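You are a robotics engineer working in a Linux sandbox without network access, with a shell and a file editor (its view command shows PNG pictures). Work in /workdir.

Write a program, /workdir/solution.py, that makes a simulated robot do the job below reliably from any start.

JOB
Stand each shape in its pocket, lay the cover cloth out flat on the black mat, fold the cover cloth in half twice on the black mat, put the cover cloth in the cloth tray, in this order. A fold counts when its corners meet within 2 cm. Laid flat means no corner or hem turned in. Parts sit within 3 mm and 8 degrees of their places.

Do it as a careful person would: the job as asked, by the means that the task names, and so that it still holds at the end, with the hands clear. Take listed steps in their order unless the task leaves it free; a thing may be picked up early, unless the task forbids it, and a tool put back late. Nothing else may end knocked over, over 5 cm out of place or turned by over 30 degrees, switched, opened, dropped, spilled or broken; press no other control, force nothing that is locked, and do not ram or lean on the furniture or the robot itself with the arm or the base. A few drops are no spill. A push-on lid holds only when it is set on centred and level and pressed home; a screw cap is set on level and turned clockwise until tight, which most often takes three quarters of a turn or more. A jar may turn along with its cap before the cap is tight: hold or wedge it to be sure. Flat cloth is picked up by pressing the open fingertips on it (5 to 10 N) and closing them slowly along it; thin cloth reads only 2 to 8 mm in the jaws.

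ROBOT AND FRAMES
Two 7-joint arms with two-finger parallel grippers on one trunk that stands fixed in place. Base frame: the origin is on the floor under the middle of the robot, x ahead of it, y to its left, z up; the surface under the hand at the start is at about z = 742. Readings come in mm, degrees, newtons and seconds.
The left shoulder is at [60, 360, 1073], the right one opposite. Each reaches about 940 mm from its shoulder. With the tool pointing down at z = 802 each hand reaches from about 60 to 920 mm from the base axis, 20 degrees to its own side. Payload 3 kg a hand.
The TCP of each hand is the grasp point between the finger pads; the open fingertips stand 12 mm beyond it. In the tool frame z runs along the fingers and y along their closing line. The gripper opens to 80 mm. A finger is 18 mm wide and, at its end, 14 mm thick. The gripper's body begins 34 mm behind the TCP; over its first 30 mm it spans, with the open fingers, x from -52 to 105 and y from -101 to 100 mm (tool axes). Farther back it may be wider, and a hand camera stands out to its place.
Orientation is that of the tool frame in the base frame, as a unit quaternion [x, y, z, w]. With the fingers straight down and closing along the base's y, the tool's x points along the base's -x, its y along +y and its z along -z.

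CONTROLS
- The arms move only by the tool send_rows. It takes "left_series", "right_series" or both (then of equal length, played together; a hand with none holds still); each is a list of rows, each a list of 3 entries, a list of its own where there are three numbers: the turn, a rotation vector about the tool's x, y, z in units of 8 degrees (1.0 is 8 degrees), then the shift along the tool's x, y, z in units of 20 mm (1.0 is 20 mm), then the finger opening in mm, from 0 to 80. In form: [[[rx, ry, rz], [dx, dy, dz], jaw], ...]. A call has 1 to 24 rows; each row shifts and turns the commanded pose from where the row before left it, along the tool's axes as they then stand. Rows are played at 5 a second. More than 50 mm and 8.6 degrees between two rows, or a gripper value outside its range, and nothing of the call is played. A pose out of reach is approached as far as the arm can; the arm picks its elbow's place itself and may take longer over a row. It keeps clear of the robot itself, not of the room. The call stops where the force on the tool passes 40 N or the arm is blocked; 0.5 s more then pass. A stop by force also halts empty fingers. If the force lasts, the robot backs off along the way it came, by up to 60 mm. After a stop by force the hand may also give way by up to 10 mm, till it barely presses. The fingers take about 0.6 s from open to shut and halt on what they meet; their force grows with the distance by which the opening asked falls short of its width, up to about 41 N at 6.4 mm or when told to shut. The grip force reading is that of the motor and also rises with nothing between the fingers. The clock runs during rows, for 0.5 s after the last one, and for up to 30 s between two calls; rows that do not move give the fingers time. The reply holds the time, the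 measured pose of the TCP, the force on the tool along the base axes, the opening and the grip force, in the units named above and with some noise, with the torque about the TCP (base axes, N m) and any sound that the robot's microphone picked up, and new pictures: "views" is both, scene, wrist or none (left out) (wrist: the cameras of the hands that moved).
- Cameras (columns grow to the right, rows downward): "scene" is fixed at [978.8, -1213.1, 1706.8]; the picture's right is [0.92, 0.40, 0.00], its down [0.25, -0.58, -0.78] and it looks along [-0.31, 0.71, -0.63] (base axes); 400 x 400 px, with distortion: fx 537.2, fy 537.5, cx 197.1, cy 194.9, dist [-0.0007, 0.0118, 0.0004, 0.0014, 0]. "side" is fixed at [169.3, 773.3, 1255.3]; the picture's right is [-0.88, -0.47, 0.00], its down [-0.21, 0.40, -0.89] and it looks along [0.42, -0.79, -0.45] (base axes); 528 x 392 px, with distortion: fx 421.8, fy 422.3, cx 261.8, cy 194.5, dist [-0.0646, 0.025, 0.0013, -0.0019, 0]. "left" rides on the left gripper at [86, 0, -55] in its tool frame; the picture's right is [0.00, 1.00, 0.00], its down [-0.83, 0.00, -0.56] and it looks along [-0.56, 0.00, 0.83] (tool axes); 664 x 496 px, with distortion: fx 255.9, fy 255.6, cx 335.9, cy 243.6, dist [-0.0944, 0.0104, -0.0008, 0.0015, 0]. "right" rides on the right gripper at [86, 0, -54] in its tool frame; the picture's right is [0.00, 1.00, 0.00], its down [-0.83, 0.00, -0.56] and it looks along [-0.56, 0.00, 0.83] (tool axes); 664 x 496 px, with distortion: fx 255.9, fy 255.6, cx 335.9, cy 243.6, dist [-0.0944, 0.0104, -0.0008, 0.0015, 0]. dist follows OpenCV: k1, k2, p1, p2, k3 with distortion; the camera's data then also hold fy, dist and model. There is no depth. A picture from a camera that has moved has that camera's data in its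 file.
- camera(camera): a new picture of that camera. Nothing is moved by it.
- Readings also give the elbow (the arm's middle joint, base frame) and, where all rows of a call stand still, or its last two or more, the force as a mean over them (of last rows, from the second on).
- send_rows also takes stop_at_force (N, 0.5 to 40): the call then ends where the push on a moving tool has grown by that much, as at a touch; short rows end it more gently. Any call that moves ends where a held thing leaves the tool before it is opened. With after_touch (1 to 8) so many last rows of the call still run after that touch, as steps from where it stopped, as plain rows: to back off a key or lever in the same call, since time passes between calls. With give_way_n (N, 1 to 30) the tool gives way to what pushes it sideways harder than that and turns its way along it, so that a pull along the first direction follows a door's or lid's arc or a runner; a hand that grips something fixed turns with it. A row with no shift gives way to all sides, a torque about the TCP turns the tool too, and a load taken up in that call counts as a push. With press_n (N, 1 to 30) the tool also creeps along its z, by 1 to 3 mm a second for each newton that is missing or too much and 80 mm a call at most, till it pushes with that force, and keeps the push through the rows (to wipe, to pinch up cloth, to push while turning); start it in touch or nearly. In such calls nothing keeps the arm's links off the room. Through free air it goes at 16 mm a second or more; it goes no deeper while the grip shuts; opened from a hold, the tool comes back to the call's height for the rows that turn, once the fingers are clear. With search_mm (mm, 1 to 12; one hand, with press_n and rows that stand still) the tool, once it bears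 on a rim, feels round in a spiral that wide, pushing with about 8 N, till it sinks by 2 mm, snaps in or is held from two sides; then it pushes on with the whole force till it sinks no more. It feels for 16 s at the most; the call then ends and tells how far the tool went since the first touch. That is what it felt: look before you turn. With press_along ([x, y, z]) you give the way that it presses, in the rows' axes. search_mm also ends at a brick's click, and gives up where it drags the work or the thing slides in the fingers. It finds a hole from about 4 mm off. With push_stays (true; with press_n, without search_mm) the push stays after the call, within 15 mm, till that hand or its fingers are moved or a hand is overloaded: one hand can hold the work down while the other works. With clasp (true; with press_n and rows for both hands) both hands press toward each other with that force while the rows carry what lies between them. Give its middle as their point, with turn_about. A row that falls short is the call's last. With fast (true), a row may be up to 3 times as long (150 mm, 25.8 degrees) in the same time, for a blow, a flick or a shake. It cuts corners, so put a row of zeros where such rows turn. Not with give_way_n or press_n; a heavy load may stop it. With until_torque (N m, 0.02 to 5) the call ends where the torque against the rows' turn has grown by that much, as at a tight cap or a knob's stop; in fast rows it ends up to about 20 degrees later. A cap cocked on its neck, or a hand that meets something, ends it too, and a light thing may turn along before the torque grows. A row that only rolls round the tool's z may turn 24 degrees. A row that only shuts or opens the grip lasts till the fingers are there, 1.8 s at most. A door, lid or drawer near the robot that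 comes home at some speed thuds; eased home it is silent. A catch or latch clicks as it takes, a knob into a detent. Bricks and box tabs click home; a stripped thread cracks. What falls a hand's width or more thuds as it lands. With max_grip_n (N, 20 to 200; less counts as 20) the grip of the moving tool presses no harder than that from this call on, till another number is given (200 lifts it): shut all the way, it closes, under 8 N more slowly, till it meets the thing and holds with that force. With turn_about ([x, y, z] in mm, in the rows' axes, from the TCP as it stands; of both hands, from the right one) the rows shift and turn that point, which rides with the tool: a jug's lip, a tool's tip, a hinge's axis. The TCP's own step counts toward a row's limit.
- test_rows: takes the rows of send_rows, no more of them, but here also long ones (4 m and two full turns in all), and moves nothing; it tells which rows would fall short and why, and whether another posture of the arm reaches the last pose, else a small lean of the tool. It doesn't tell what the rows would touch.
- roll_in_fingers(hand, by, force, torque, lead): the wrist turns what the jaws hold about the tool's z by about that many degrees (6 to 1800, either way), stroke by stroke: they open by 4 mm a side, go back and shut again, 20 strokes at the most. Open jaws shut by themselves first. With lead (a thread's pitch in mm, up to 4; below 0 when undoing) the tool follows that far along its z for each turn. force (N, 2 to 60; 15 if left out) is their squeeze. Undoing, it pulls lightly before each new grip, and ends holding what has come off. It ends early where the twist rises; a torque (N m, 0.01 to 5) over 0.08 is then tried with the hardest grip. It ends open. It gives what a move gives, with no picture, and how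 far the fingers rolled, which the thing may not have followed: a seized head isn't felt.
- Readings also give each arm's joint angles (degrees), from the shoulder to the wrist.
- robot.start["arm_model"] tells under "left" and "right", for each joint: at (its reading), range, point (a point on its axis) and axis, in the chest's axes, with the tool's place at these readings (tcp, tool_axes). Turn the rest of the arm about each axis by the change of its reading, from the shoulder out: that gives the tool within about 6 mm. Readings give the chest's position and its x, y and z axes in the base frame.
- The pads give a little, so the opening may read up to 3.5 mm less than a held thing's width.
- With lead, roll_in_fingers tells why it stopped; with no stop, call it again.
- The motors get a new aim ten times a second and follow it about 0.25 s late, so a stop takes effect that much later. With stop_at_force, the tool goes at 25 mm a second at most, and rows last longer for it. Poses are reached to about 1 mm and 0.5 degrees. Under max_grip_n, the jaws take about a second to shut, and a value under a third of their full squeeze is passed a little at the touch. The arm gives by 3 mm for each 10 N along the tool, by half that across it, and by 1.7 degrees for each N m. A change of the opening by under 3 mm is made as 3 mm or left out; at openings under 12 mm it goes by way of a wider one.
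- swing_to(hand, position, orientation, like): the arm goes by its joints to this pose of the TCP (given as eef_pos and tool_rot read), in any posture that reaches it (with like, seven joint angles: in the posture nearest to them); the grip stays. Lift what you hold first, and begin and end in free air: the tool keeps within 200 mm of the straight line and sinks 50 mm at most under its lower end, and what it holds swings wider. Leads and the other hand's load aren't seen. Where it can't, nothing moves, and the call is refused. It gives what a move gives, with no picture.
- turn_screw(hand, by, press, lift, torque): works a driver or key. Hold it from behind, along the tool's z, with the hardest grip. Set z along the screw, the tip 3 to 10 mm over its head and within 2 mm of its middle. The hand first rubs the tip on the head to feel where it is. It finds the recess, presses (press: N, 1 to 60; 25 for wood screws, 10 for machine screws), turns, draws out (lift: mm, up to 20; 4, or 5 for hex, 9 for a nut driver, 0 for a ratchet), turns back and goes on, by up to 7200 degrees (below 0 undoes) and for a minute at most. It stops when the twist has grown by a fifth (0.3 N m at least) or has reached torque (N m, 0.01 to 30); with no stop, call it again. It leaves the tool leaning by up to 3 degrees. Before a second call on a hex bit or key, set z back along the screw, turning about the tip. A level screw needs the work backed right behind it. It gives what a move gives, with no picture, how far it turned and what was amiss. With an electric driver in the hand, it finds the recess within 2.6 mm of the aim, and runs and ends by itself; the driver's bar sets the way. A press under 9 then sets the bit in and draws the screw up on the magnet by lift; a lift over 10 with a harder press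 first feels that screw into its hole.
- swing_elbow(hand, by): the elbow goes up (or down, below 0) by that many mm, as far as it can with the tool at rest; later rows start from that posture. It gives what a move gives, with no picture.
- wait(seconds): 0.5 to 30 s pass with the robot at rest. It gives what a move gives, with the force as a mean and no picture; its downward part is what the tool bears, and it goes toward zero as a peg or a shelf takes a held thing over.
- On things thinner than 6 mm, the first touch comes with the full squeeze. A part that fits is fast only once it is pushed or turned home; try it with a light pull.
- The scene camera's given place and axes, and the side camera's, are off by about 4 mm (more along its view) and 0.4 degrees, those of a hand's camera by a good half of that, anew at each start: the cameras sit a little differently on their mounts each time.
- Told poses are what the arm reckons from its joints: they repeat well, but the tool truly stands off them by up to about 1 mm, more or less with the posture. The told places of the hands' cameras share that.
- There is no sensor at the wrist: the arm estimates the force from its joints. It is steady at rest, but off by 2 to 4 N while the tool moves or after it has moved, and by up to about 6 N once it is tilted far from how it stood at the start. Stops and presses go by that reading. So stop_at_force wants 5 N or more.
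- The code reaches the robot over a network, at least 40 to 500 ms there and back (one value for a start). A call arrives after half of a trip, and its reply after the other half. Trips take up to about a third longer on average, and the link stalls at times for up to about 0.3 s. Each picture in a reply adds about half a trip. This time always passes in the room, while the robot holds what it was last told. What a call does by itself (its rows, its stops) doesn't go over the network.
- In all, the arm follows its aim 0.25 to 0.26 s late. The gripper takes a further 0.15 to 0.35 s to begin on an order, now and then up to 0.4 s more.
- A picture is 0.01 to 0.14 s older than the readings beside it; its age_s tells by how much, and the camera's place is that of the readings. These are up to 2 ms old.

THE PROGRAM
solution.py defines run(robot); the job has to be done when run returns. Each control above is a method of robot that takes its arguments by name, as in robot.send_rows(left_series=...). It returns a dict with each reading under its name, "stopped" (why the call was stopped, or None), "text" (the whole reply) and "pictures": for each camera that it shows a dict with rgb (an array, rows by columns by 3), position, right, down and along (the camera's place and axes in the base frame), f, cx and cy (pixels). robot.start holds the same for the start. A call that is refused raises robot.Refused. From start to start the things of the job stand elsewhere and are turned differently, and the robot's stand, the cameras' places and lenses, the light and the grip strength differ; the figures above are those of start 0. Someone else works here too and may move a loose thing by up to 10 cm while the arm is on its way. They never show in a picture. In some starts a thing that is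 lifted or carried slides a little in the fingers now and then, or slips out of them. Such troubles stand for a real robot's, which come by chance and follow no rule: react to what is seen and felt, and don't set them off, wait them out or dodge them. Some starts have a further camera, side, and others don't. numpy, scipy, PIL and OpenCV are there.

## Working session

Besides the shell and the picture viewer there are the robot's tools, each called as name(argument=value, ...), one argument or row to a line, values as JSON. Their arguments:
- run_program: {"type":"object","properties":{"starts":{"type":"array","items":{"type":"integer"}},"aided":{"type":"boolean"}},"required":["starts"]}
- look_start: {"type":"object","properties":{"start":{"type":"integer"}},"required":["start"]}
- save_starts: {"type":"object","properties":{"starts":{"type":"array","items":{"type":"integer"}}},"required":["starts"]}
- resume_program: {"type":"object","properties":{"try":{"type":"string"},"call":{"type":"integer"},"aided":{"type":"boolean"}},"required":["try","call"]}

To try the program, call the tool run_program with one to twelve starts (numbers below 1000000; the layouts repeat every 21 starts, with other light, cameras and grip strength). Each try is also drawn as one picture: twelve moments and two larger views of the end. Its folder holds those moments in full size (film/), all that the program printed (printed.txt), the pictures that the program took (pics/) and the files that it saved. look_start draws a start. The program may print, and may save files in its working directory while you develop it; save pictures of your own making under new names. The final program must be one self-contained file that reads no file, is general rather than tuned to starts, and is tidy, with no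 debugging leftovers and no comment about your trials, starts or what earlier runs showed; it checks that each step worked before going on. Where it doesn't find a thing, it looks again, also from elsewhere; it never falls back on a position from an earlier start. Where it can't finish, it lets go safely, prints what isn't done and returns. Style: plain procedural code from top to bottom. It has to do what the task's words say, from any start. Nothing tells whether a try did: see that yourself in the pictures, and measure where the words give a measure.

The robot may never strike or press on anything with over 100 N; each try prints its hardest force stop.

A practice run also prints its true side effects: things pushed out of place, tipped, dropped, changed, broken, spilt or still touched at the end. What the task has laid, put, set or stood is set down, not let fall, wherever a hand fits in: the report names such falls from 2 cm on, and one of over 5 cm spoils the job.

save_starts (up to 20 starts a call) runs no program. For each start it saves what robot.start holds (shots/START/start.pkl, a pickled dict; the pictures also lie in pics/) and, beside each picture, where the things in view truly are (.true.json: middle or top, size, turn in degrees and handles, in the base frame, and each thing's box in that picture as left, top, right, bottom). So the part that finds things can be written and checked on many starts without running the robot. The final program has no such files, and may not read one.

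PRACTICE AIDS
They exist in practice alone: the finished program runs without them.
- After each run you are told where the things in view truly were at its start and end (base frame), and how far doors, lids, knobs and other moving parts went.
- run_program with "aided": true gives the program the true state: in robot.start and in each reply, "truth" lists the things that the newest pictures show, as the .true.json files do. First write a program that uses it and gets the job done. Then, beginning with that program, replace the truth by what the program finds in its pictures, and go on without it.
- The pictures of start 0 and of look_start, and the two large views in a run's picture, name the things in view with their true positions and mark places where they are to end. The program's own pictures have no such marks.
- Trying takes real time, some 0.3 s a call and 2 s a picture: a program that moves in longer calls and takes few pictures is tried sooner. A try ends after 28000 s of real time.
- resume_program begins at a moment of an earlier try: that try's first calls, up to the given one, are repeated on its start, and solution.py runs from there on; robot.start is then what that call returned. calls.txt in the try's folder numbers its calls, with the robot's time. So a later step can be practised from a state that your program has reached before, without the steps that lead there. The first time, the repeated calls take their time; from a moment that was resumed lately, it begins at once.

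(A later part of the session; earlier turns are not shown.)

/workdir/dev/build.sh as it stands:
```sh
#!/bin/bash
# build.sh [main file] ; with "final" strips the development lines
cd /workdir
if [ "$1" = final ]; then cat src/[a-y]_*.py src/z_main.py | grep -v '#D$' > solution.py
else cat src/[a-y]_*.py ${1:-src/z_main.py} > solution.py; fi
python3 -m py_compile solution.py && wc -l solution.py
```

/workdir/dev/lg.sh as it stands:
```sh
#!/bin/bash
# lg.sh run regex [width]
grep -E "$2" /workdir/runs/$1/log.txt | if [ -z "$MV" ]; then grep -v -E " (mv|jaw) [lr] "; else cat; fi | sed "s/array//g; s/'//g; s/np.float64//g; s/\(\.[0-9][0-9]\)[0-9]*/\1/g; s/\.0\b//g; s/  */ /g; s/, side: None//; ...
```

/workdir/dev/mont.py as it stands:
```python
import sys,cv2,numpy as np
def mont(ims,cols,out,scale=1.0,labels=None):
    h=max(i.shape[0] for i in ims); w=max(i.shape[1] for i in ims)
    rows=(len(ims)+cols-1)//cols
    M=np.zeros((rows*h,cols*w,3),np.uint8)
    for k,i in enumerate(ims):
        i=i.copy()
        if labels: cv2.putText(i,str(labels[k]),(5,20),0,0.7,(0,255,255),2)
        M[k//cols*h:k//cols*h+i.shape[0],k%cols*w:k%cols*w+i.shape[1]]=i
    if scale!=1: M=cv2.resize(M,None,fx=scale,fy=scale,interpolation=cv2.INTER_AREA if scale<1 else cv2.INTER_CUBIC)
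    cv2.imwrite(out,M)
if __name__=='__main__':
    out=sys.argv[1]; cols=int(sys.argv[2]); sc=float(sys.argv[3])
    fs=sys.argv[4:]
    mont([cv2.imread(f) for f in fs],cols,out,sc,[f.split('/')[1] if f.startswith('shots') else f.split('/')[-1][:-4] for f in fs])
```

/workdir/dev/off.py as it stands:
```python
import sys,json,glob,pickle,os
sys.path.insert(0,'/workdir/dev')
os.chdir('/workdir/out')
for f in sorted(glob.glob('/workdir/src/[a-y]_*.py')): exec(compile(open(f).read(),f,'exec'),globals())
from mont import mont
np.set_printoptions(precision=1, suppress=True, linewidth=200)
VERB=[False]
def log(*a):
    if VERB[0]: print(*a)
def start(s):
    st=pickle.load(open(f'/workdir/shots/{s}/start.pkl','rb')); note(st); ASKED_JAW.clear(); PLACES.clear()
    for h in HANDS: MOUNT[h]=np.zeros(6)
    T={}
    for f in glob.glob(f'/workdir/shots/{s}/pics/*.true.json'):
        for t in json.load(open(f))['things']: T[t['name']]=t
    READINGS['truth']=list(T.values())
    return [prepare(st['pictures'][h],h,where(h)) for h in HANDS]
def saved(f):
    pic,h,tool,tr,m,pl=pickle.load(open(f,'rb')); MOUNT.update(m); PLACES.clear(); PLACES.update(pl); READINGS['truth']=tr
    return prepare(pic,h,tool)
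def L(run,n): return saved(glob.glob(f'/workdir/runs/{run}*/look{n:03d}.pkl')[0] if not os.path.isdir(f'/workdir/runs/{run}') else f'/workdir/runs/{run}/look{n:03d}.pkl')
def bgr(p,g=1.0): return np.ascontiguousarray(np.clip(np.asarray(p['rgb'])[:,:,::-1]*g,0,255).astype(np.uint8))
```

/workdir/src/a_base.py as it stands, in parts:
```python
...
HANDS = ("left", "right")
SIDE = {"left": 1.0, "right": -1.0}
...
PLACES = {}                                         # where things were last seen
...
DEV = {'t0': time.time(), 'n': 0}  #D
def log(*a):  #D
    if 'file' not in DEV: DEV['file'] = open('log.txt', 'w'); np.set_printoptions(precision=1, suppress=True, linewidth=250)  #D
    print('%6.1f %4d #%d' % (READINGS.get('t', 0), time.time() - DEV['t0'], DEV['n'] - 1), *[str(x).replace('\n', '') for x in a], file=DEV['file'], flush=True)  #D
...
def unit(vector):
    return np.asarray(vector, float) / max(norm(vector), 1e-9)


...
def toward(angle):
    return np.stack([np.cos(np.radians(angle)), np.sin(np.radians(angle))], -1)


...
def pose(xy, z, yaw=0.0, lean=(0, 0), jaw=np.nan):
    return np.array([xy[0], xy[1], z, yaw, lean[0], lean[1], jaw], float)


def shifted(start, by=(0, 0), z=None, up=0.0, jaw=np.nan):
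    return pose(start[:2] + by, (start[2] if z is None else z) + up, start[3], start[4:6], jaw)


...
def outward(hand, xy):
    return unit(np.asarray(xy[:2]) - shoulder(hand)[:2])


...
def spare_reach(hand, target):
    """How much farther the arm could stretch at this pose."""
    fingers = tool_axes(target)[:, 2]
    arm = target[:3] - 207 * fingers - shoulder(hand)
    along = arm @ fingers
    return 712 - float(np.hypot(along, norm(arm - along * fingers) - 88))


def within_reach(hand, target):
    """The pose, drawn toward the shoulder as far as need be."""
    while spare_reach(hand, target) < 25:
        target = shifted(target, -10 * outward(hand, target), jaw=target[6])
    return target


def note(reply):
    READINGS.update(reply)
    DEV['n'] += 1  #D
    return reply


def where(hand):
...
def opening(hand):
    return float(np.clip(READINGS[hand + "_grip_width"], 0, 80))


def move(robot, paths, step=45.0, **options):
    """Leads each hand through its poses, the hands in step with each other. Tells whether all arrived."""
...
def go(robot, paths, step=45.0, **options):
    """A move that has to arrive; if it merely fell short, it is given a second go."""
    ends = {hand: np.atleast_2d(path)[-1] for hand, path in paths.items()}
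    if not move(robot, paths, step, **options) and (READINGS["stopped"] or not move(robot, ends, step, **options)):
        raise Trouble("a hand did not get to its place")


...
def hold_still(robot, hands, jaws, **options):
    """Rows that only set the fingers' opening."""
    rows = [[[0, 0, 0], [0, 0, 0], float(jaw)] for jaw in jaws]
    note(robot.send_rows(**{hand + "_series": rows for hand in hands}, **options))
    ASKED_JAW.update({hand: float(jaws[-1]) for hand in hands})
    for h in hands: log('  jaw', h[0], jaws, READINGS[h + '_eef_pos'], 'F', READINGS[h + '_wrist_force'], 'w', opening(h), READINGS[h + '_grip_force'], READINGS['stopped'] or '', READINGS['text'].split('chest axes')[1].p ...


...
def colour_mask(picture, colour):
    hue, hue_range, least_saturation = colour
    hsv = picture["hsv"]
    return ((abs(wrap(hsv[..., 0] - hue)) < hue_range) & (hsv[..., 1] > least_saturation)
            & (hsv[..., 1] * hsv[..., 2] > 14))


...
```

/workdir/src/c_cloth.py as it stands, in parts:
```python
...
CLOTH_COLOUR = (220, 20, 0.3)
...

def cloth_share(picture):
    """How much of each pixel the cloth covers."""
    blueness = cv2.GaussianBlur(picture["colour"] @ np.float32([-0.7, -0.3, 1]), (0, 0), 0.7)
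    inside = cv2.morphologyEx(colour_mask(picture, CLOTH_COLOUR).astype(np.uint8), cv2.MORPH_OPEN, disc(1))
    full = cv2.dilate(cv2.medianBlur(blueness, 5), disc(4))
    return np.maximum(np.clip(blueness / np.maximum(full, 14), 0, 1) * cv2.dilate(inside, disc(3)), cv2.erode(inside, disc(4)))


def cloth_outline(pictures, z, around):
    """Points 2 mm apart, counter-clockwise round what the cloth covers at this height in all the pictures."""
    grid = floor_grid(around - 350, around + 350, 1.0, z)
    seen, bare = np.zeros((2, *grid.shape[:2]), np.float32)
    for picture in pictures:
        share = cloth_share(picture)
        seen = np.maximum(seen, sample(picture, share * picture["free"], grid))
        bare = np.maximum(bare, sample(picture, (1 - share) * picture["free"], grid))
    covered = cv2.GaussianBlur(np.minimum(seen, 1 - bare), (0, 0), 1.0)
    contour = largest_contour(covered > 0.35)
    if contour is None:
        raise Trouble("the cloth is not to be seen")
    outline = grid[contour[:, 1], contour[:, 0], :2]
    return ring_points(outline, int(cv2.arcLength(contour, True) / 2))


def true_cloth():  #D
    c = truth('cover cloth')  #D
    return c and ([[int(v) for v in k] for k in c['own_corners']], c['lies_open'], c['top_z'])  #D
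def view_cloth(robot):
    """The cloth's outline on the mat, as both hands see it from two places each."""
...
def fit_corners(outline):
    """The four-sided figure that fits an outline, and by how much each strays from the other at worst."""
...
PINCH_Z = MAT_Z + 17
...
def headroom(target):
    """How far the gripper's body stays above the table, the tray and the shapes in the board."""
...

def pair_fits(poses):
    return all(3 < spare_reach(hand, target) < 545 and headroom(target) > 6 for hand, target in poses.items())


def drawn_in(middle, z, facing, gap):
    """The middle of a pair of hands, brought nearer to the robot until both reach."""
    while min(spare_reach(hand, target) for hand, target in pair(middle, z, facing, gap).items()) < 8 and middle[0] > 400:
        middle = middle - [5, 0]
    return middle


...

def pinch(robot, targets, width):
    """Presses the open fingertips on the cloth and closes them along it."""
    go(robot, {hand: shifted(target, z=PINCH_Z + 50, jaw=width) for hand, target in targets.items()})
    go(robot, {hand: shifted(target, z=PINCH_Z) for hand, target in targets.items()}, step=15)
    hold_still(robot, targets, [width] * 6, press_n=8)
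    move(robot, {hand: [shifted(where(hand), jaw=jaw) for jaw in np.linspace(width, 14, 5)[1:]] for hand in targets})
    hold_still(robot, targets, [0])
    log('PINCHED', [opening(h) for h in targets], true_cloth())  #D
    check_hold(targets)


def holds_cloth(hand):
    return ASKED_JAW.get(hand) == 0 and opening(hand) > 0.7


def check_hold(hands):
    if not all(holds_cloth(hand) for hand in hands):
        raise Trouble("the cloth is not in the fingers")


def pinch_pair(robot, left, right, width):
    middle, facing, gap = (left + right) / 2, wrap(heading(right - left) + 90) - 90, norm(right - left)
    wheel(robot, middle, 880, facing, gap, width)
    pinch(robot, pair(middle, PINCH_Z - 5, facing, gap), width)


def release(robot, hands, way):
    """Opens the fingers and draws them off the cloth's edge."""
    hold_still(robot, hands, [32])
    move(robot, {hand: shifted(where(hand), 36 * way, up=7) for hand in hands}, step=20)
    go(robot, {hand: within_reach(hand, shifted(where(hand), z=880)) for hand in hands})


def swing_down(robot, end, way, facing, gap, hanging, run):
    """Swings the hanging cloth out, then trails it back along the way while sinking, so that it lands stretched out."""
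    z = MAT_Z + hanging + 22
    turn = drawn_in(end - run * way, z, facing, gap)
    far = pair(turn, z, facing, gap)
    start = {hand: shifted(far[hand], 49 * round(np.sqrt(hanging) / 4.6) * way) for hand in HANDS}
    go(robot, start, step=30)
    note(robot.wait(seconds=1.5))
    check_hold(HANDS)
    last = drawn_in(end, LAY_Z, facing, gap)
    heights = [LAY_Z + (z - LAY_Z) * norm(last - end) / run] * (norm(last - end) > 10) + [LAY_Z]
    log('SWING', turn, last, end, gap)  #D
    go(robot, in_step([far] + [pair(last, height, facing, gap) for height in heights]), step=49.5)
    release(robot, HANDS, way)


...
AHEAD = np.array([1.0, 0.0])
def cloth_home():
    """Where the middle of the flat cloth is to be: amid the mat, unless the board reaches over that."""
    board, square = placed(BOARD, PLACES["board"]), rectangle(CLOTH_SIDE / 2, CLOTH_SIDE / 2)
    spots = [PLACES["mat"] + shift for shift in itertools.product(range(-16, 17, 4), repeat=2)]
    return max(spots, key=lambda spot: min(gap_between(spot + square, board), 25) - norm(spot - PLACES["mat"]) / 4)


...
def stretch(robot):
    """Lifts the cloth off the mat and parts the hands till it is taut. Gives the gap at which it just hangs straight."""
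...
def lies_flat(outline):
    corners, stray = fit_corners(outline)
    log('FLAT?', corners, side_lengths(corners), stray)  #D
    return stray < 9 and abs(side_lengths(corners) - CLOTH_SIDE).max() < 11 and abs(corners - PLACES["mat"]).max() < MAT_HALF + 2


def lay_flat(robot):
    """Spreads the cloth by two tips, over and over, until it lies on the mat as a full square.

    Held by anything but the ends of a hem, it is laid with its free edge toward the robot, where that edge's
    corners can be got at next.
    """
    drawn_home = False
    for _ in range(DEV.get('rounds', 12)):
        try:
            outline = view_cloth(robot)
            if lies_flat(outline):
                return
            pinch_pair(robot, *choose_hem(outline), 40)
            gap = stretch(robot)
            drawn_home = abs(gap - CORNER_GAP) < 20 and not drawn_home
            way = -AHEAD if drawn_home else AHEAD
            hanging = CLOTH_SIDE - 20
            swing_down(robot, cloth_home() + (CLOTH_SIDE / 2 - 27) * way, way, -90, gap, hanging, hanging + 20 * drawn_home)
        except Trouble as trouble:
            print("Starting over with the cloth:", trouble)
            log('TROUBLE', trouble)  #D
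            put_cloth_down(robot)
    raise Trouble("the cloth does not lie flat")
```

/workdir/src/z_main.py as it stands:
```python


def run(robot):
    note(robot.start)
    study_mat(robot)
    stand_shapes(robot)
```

View /workdir/out/m1.png

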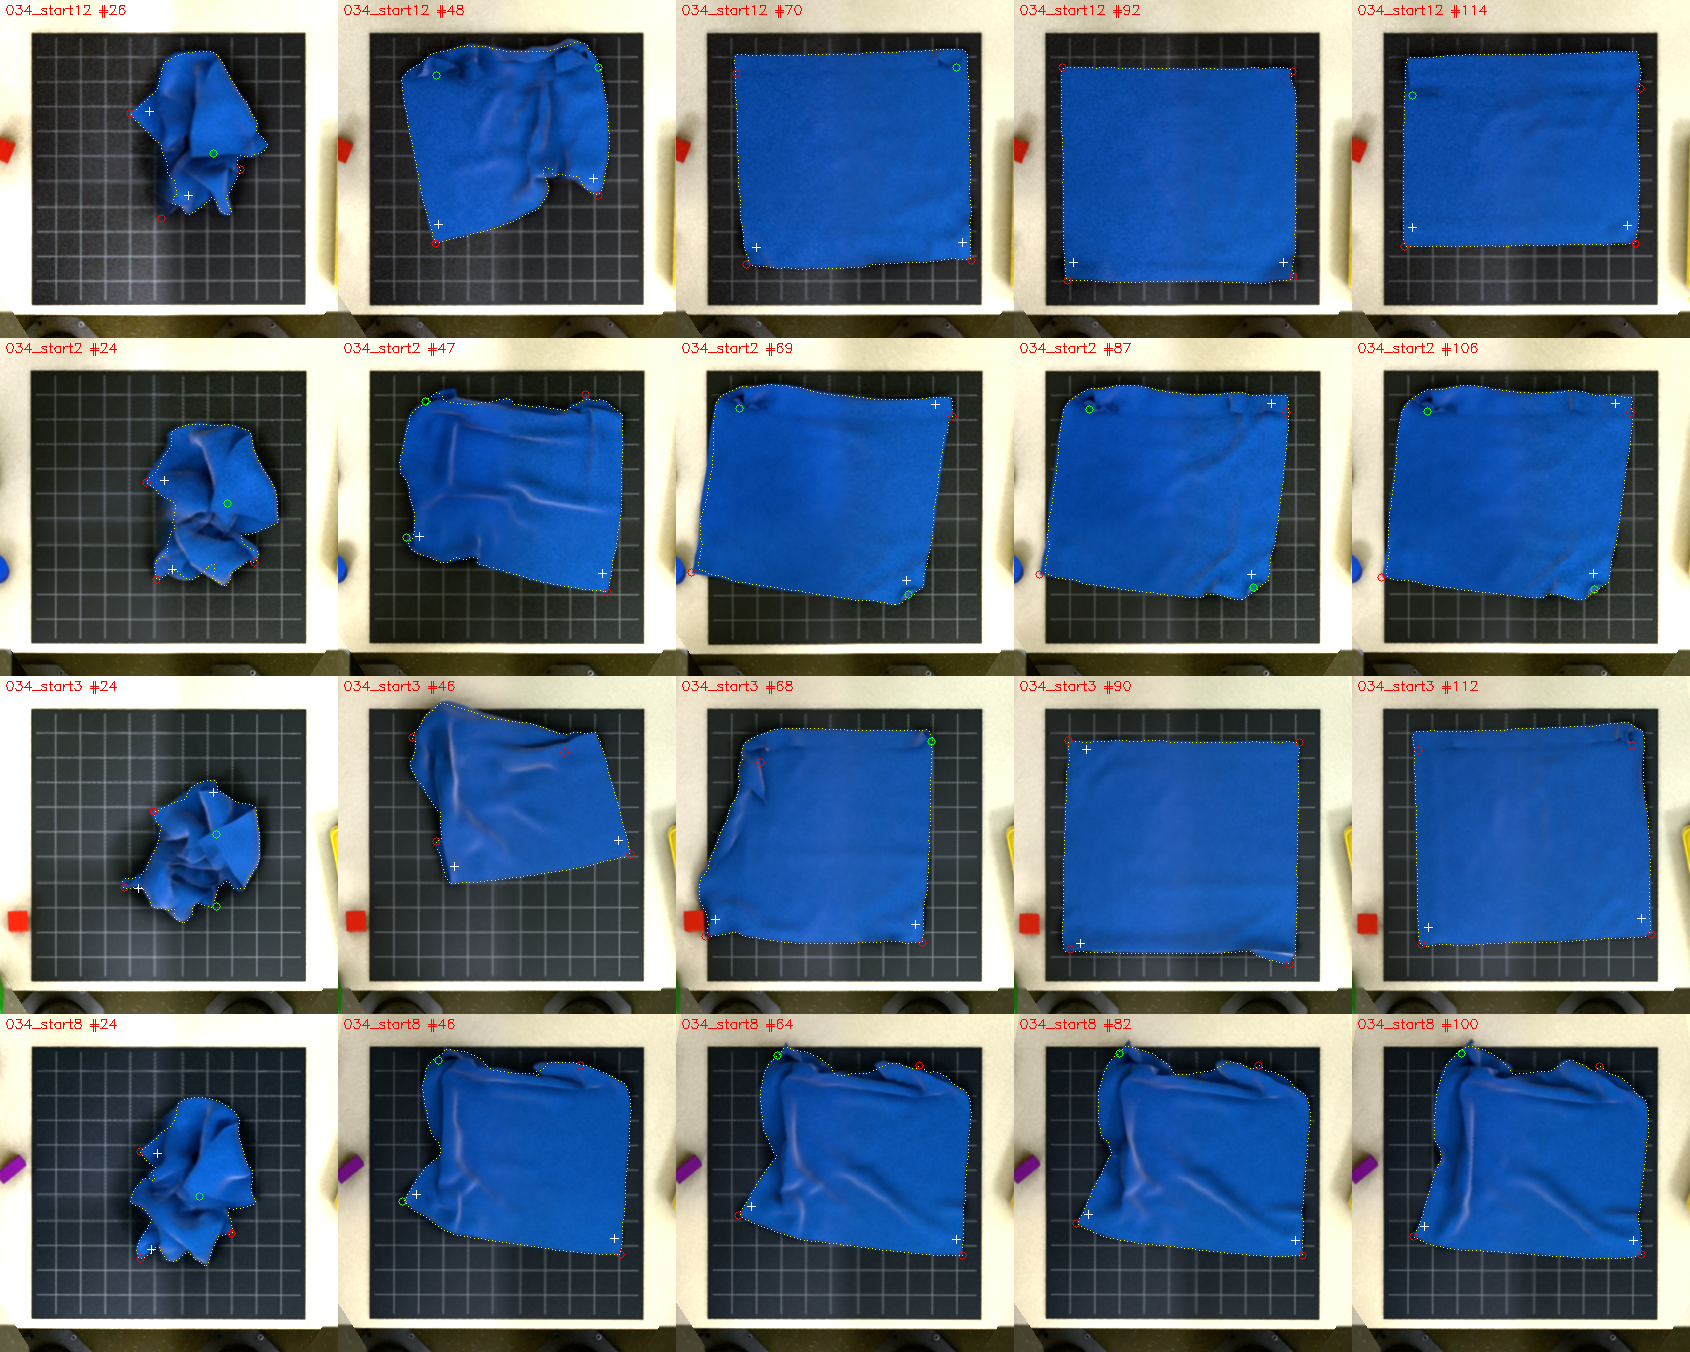

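```bash
cd /workdir && for r in 034_start8 034_start2; do grep -B8 PINCHED runs/$r/log.txt | grep -E "jaw|PINCHED|14\]" | sed 's/^ *[0-9.]* *[0-9]* //; s/\[40, 40.*40\]//; s/ q .*//; s/(\[\[.*//; s/  */ /g' | grep -E " l |PINCH" | cut -c1-120 | tail -16; done
```

```text
#50 jaw l [613.2, 23.7, 755.5] F [-1.0, 1.6, 7.6] w 40.2 0.0 
#51 mv l [613, 24, 756, -103, 0, 0, 14] err [ 0. -0.4 0. -0.2 0. 0.3] F [-0.4, 0.5, 6.5] w 13.3 1.8
#52 jaw l [0] [613.1, 23.4, 755.6] F [-0.3, 0.9, 6.7] w 0.0 25.4 
#52 PINCHED [0.0, 2.1] 
#68 jaw l [593.7, 28.9, 755.6] F [-0.5, 2.0, 8.2] w 40.2 0.1 
#69 mv l [594, 29, 756, -99, 0, 0, 14] err [-0.4 -0.8 0. -0. 0. -0.4] F [-0.9, -0.5, 7.1] w 13.3 1.6
#70 jaw l [0] [593.8, 27.9, 755.7] F [-0.3, 1.8, 6.8] w 0.7 3.3 
#70 PINCHED [0.7, 2.4] 
#86 jaw l [581.4, 30.2, 755.5] F [0.2, 1.5, 8.4] w 39.5 0.4 
#87 mv l [581, 30, 756, -97, 0, 0, 14] err [ 0.3 -0.4 0. 0.3 -0.2 0. ] F [-0.3, -0.5, 7.8] w 13.3 1.4
#88 jaw l [0] [581.9, 30.0, 755.5] F [-0.2, -0.3, 7.1] w 0.0 23.8 
#88 PINCHED [0.0, 2.1] 
#104 jaw l [560.8, 33.1, 755.6] F [-0.1, 2.5, 8.1] w 40.2 0.8 
#105 mv l [561, 33, 756, -94, 0, 0, 14] err [-0.4 -0.4 0. 0. -0.3 -0.2] F [-0.9, 0.8, 7.8] w 13.3 1.2
#106 jaw l [0] [561.3, 32.7, 755.6] F [-1.6, 0.6, 8.8] w 3.8 3.8 
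#106 PINCHED [3.8, 2.1] 
#51 jaw l [633.9, -30.0, 756.4] F [-1.6, 0.1, 8.1] w 39.8 0.2 
#52 mv l [634, -30, 756, -101, 0, 0, 14] err [-0.1 -0.5 0. -0.2 0.1 0.2] F [-3.2, -0.9, 8.2] w 12.3 0.9
#53 jaw l [0] [634.1, -30.2, 756.7] F [-1.9, -1.2, 8.3] w 5.1 9.1 
#53 PINCHED [5.1, 2.0] 
#73 jaw l [563.8, -269.6, 758.8] F [-2.1, 0.1, 8.0] w 40.0 0.7 
#74 mv l [564, -270, 759, -9, 6, -7, 14] err [ 0.6 -0.3 -1.3 0.1 0.1 -0. ] F [-1.8, -0.1, 3.7] w 14.3 0.5
#75 jaw l [0] [564.5, -269.5, 757.1] F [-2.2, -0.1, 3.4] w 0.0 25.3 
#75 PINCHED [0.0, 2.2] 
#91 jaw l [573.8, -280.7, 761.6] F [-3.1, -0.4, 7.8] w 39.6 0.2 
#92 mv l [574, -281, 762, -7, 9, -11, 14] err [-0.5 0.4 -1.8 -0.1 -0. -0.2] F [-1.0, -0.4, 3.7] w 14.5 0.3
#93 jaw l [0] [572.9, -280.3, 758.4] F [-1.5, -0.7, 2.6] w 0.0 24.1 
#93 PINCHED [0.0, 4.8] 
#110 jaw l [574.3, -286.1, 763.0] F [-1.8, 0.8, 7.7] w 39.8 0.1 
#111 mv l [574, -286, 763, -7, 11, -14, 14] err [ 0. 0.5 -2.4 0. -0.2 -0.2] F [0.9, -0.8, 4.4] w 14.3 0.0
#112 jaw l [0] [573.7, -285.8, 758.9] F [0.9, -0.9, 1.0] w 0.0 25.2 
#112 PINCHED [0.0, 4.6] 
```

```bash
cd /workdir && cat > dev/ed.py <<'EOF'
import re
def sub(f,a,b,n=1):
    f='/workdir/'+f; s=open(f).read(); assert s.count(a)>=1,('missing',a[:60]); assert n==0 or s.count(a)==n,(s.count(a),a[:60]); open(f,'w').write(s.replace(a,b))
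def fn(f,name,new):
    f='/workdir/'+f; s=open(f).read(); m=re.search(r'^def '+name+r'\(.*?(?=^\S|\Z)',s[0:],re.S|re.M)
    i=m.start(); j=re.search(r'\n(?=\n*(\S|\Z))',s[i:]).start()+i
    new=new.strip('\n')
    open(f,'w').write(s[:i]+new+s[j:] if new else s[:i]+s[j:].lstrip('\n'))
EOF
cat > /tmp/p.py <<'EOF'
exec(open('/workdir/dev/ed.py').read())
C='src/c_cloth.py'
fn(C,'cloth_share','''
def cloth_share(picture):
    """How much of each pixel the cloth covers, in light or shade."""
    blueness = cv2.GaussianBlur(picture["colour"] @ np.float32([-0.7, -0.3, 1]) / (picture["grey"] + 10), (0, 0), 0.7)
    inside = colour_mask(picture, CLOTH_COLOUR) & (picture["free"] > 0)
    return np.clip(blueness / (np.median(blueness[inside]) if inside.any() else np.inf), 0, 1)
''')
sub(C,'covered > 0.35','covered > 0.45')
fn(C,'pair','''
def pair(middle, z, facing, gap, jaw=np.nan, splay=(0, 0)):
    """Poses in which the hands face each other, the left one along that heading, each turned further by its splay.

    They lean as far as it takes to keep the wrists apart, to reach, and to stay clear of what stands about;
    down on the mat only so that both fingertips stay level.
    """
    most_tilt = float(np.clip((gap - 140 - 125 * toward(facing)[0] ** 2) / 7, -20, 24))
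    tilts = sorted({min(tilt, most_tilt) for tilt in range(-20, 25, 4)}, key=abs)
    poses = {}
    for hand, turn in zip(HANDS, splay):
        yaw = facing + 90 - 90 * SIDE[hand]
        spot = middle - gap / 2 * toward(yaw)
        options = [pose(spot, z, yaw + turn, lean * outward(hand, spot) - tilt * toward(yaw + turn), jaw)
                   for lean in range(0, 31 if z > PINCH_Z else 1, 5) for tilt in tilts]
        poses[hand] = next((option for option in options if leeway(hand, option) > 10),
                           None)
        if poses[hand] is None:
            poses[hand] = max(options, key=lambda option: leeway(hand, option))
    return poses
''')
fn(C,'pair_fits','''
def leeway(hand, target):
    """The least of the margins that a pose has, in reach and in headroom."""
    spare = spare_reach(hand, target)
    return min(spare, 555 - spare, headroom(target))


def pair_fits(poses):
    return all(leeway(hand, target) > 5 for hand, target in poses.items())
''')
sub(C,"while min(spare_reach(hand, target) for hand, target in pair(middle, z, facing, gap).items()) < 8 and middle[0] > 400:","while middle[0] > 500 and not pair_fits(pair(middle, z, facing, gap)):")
fn(C,'pinch','''
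def pinch(robot, targets, width):
    """Presses the open fingertips on the cloth and closes them along it. A hand that gets nothing tries again, wider."""
    missing = targets
    for jaw in (width, width + 12, width + 24):
        go(robot, {hand: shifted(target, z=PINCH_Z + 40, jaw=jaw) for hand, target in missing.items()})
        go(robot, {hand: shifted(target, z=PINCH_Z) for hand, target in missing.items()}, step=15)
        hold_still(robot, missing, [jaw] * 6, press_n=8)
        move(robot, {hand: [shifted(where(hand), jaw=part) for part in np.linspace(jaw, 14, 5)[1:]] for hand in missing})
        hold_still(robot, missing, [0])
        log('PINCHED', [opening(h) for h in targets], true_cloth())  #D
        missing = {hand: target for hand, target in targets.items() if not holds_cloth(hand)}
        if not missing:
            break
    check_hold(targets)
''')
sub(C,'opening(hand) > 0.7','opening(hand) > 0.9')
fn(C,'release','''
def release(robot, hands, way):
    """Opens the fingers and draws them off the cloth's edge."""
    hold_still(robot, hands, [32])
    move(robot, {hand: shifted(where(hand), 36 * way, up=7) for hand in hands}, step=20)
    lift_clear(robot, hands)


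def lift_clear(robot, hands):
    go(robot, {hand: within_reach(hand, shifted(where(hand), z=880)) for hand in hands})


def unpinch(robot, way):
    """Sets the pinched ridge down upright and lets it spread."""
    move(robot, {hand: shifted(where(hand), -DEV.get('back', 8) * way, z=PINCH_Z - 1) for hand in HANDS}, step=10)
    hold_still(robot, HANDS, [30, 60])
    lift_clear(robot, HANDS)
''')
sub(C,"step=49.5)\n    release(robot, HANDS, way)","step=49.5)")
sub(C,"hanging + 20 * drawn_home)\n","hanging + 20 * drawn_home)\n            unpinch(robot, way)\n")
EOF
python3 /tmp/p.py; cat > dev/m_x.py <<'EOF'


def resume(robot, mat):
    note(robot.start)
    PLACES['mat'] = np.array(mat, float); PLACES['board'] = np.array([750, 500, 0.])
def near_spots(outline, side, depth):
    c, _ = fit_corners(outline); u = unit(c[2] - c[1]); n = np.array([-u[1], u[0]])
    return c[1] + side * u + depth * n, c[2] - side * u + depth * n
def run(robot):
    resume(robot, (630, -70))
    for back, z in ((8, 766), (0, 772), (15, 772)):
        o = view_cloth(robot); lies_flat(o)
        pinch_pair(robot, *near_spots(o, 13, 26), 40)
        gap = stretch(robot)
        globals()['LAY_Z'] = z; DEV['back'] = back
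        swing_down(robot, cloth_home() - 168 * AHEAD, -AHEAD, -90, gap, 354, 384)
        robot.camera(camera='right'); DEV['n'] += 1
        unpinch(robot, -AHEAD)
    lies_flat(view_cloth(robot))
EOF
dev/build.sh dev/m_x.py; python3 dev/v1.py 034_start12,034_start8 2.2
```

```text
1429 solution.py
```

resume_program(
  try="034_start12",
  call=70,
  aided=true,
)

```text
start 12: the program ran to its end; ended at 265 s after 75 calls; force stops 0; side effects: none; picture: runs/035_start12/film.png
truly, at the start (base frame, mm): shape board middle [723.0, 368.0, 750.0], turned -94.0 degrees; square prism middle [664.0, 194.0, 762.0], turned -112.0 degrees; thick cylinder middle [456.0, 492.0, 758.0], turned 112.0 degrees; hexagonal prism middle [541.0, 353.0, 761.0], turned -157.0 degrees; triangular prism middle [478.0, 427.0, 760.0], turned -163.0 degrees; thin cylinder middle [482.0, 224.0, 765.0], turned 75.0 degrees; flat slab middle [540.0, 251.0, 758.0], turned 104.0 degrees; diamond prism middle [560.0, 483.0, 760.0], turned 147.0 degrees; oval prism middle [482.0, 332.0, 759.0], turned -173.0 degrees; cover cloth middle [667.0, -122.0, 763.0], its own corners [[551.0, -58.0, 749.0], [630.0, -185.0, 744.0], [656.0, -141.0, 796.0], [719.0, -9.0, 743.0]], 26% lying open; black mat top [630.0, -70.0, 742.0], turned -90.0 degrees; cloth tray top [557.0, -464.0, 744.0], turned -91.0 degrees; cloth tray middle [557.0, -464.0, 757.0], turned -91.0 degrees
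truly, at the end (base frame, mm): shape board middle [723.0, 368.0, 750.0], turned -94.0 degrees; square prism middle [664.0, 194.0, 762.0], turned -112.0 degrees; thick cylinder middle [456.0, 492.0, 758.0], turned 112.0 degrees; hexagonal prism middle [541.0, 353.0, 761.0], turned -157.0 degrees; triangular prism middle [478.0, 427.0, 760.0], turned -163.0 degrees; thin cylinder middle [482.0, 224.0, 765.0], turned 75.0 degrees; flat slab middle [540.0, 251.0, 758.0], turned 104.0 degrees; diamond prism middle [560.0, 483.0, 760.0], turned 147.0 degrees; oval prism middle [482.0, 332.0, 759.0], turned -173.0 degrees; cover cloth middle [610.0, -74.0, 744.0], its own corners [[444.0, -258.0, 744.0], [786.0, -258.0, 751.0], [792.0, 112.0, 743.0], [460.0, 106.0, 743.0]], 94% lying open; black mat top [630.0, -70.0, 742.0], turned -90.0 degrees; cloth tray top [557.0, -464.0, 744.0], turned -91.0 degrees; cloth tray middle [557.0, -464.0, 757.0], turned -91.0 degrees
```

```bash
cd /workdir; dev/lg.sh 035_start12 'VIEW|FLAT|PINCHED|STRETCHED|TROUBLE' 150 | head -50; python3 dev/v1.py 035; cp out/m1.png out/m2.png;  python3 dev/mont.py out/m1.png 3 0.68 $(ls runs/035_start12/pics/*right.png | sed -n '3p;6p;9p'); python3 -c "
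import cv2,numpy as np
a,b=cv2.imread('out/m1.png'),cv2.imread('out/m2.png'); w=min(a.shape[1],b.shape[1]); cv2.imwrite('out/m1.png',np.vstack([a[:,:w],b[:,:w]]))"; ls runs/035_start12/pics | head -40 | tr '\n' ' '
```

```text
 134.1 316 #6 VIEW ([[484, -272, 743], [793, -249, 756], [784, 104, 746], [477, 87, 743]], 0.9, 757)
 134.1 317 #6 FLAT? [[ 804.8 103. ] [ 469.1 90.6] [ 489.1 -268. ] [ 811.2 -263.1]] [336. 359.2 322.2 366.2] 20.86
 152.2 380 #12 PINCHED [4.6, 1.9] ([[503, -271, 742], [781, -250, 755], [773, 105, 746], [494, 85, 743]], 0.87, 758)
 158.5 415 #15 STRETCHED 346.30
 177 482 #29 VIEW ([[437, -259, 744], [783, -271, 751], [808, 95, 743], [454, 106, 743]], 0.96, 759)
 177 483 #29 FLAT? [[ 801.1 95. ] [ 434.3 110.8] [ 440.8 -257.3] [ 781.1 -269.7]] [367.2 368.1 340.5 365.2] 24.74
 194.7 512 #35 PINCHED [6.1, 1.9] ([[454, -258, 742], [783, -265, 750], [796, 103, 743], [458, 106, 743]], 0.94, 759)
 200.2 528 #38 STRETCHED 345.80
 218.6 573 #52 VIEW ([[430, -254, 744], [785, -266, 751], [807, 102, 743], [456, 111, 743]], 0.96, 758)
 218.6 573 #52 FLAT? [[ 799.6 100.5] [ 434.4 113.7] [ 436.5 -253. ] [ 783.7 -264.4]] [365.4 366.7 347.4 365.2] 22.53
 235.6 608 #58 PINCHED [3.8, 3] ([[448, -254, 742], [775, -267, 750], [796, 102, 743], [460, 109, 744]], 0.94, 759)
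 241.2 628 #61 STRETCHED 344.90
 264.1 692 #75 VIEW ([[444, -258, 744], [786, -258, 751], [792, 112, 743], [460, 106, 743]], 0.94, 761)
 264.1 692 #75 FLAT? [[ 786.9 112.7] [ 441.3 106.6] [ 450. -254. ] [ 789.4 -254.2]] [345.6 360.7 339.3 366.9] 11.80
088_right.json 088_right.png 090_left.json 090_left.png 091_right.json 091_right.png 094_left.json 094_left.png 095_right.json 095_right.png 112_right.json 112_right.png 118_left.json 118_left.png 119_right.json 119_right.png 121_left.json 121_left.png 122_right.json 122_right.png 139_right.json 139_right.png 144_left.json 144_left.png 146_right.json 146_right.png 148_left.json 148_left.png 149_right.json 149_right.png 165_right.json 165_right.png 171_left.json 171_left.png 172_right.json 172_right.png 174_left.json 174_left.png 175_right.json 175_right.png 
```

View /workdir/out/m1.png

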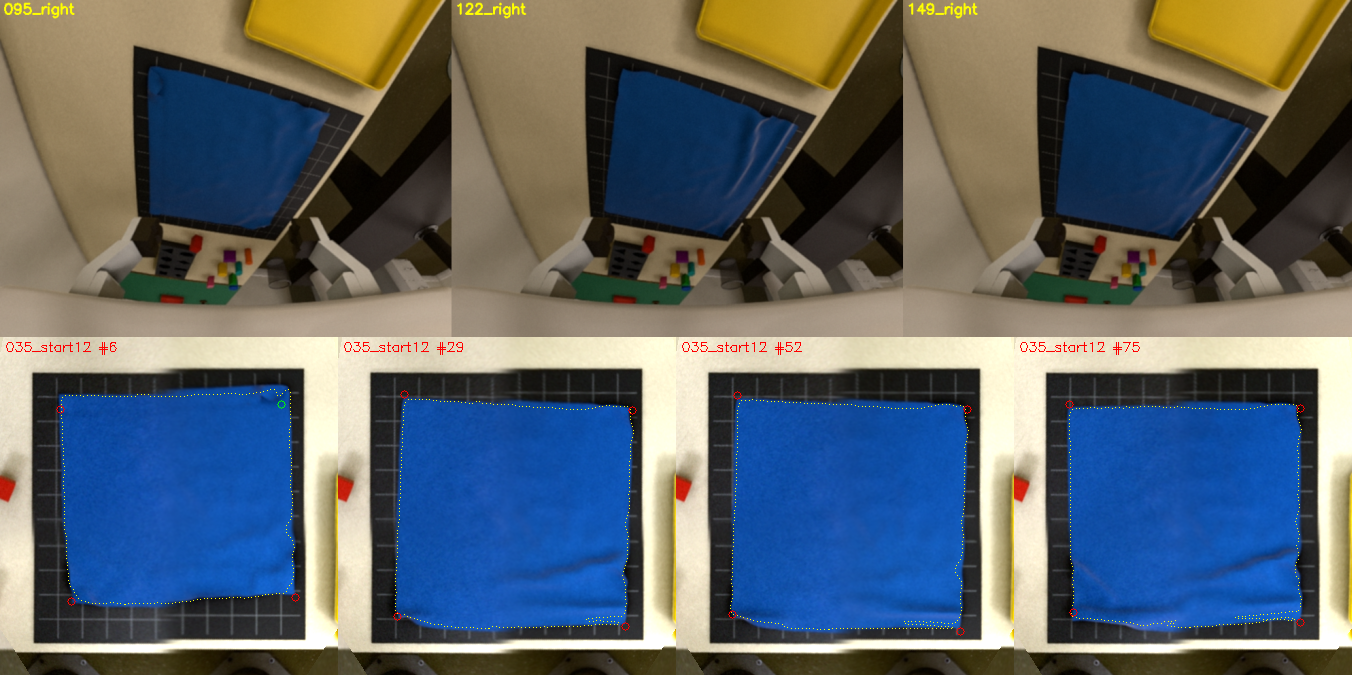

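```bash
cd /workdir && for r in 008 009 010; do grep -E "CLOTH (view|start)" runs/${r}_start5/log.txt | cut -c1-110; done; ls runs/010_start5; sed -n '/^def run/,$p' runs/010_start5/solution.py 2>/dev/null | head -30 || true; grep -l "356" dev/e*.py; grep -E " (mv|jaw) r" runs/010_start5/log.txt | cut -c1-130 | head -16
```

```text
 123.2 CLOTH view [[442, 98, 744], [441, -235, 767], [799, -282, 743], [810, 92, 743]] 0.94 767.0 {} out [[441
 133.2 CLOTH view [[401, 72, 742], [395, -287, 768], [762, -313, 741], [772, 59, 743]] 0.99 768.0 {} out [[762
 141.1 CLOTH view [[387, 44, 740], [396, -316, 762], [766, -320, 741], [755, 51, 743]] 0.98 762.0 {} out [[396
 143.2 CLOTH start [[387, 44, 740], [396, -316, 762], [766, -320, 741], [755, 51, 743]] 0.98 762.0 {} out [[39
 155.1 CLOTH view [[425, 93, 743], [450, -268, 765], [817, -259, 743], [798, 116, 743]] 0.99 765.0 {} out [[45
calls.txt
film
film.png
log.txt
pics
printed.txt
solution.py
def run(robot):
    note(robot.start); snap(robot, 'scene')
    K = np.array(cl('start')['own_corners'])[:, :2]
    g = {'left': K[3] + [-35, -35], 'right': K[2] + [-35, 35]}
    glide(robot, {h: [P(g[h], 850, -30 * SIDE[h], (0, 0), 0), P(g[h], 760, -30 * SIDE[h], (0, 0), 0)] for h in HANDS})
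    jaws(robot, HANDS, [0] * 5, press_n=5)
    glide(robot, {h: shifted(at(h), (45, 65 + 3 * SIDE[h])) for h in HANDS}, step=10)
    glide(robot, {h: shifted(at(h), z=850) for h in HANDS})
    K = overview(robot)
    log('FLAT')
    glide(robot, {'left': P(K[0], 900), 'right': P(K[1], 900)})
    fold(robot, {**corner('left', K[0], -45), **corner('right', K[1], 45)},
         {'left': (K[3] + [-17, -17], -135, (-25, 0)), 'right': (K[2] + [-17, 17], 45, (-25, 0))})
    overview(robot, 700, -70, 920)
 147.1   mv r [731, -285, 760, 30, 0, 0, 0] err [0.7, 0.1, 0.8, -0.1] F [0.9, 1.0, 1.4] w 0.0 31.8 wall 48
 148.7   jaw r [0, 0, 0, 0, 0] [730.9, -285.3, 756.5] F [0.9, 0.1, 2.4] w 0.0 31.8 None 
 151.1   mv r [776, -223, 756, 30, 0, 0, 0] err [0.5, 0.3, -0.2, -0.1] F [-1.2, -1.8, 2.6] w 0.0 31.6 wall 58
 152.3   mv r [776, -223, 850, 30, 0, 0, 0] err [-1.0, 0.4, -0.5, 0.1] F [1.4, -1.6, -0.2] w 0.0 31.7 wall 61
 155.1   mv r [670, -70, 1000, 0, -18, 0, 80] err [0.4, 0.7, -1.4, 0.1] F [0.5, -0.4, 2.2] w 79.9 0.2 wall 63
 158.4   mv r [450, -268, 900, 0, 0, 0, 80] err [-0.4, -0.3, 0.5, -0.2] F [0.1, -1.8, 2.5] w 79.9 0.2 wall 67
 161.6   mv r [467, -251, 759, 45, 0, 0, 40] err [-0.5, 1.0, 0.3, 0.0] F [-1.0, -0.8, 1.8] w 40.0 0.1 wall 70
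 163.2   jaw r [40, 40, 40, 40, 40] [466.5, -250.1, 756.0] F [-1.1, 0.3, 7.3] w 40.0 0.0 None 
 171.2   jaw r [32, 24, 16, 8, 0] [466.8, -249.6, 755.7] F [-0.2, 2.2, 7.2] w 0.0 22.8 None 
```

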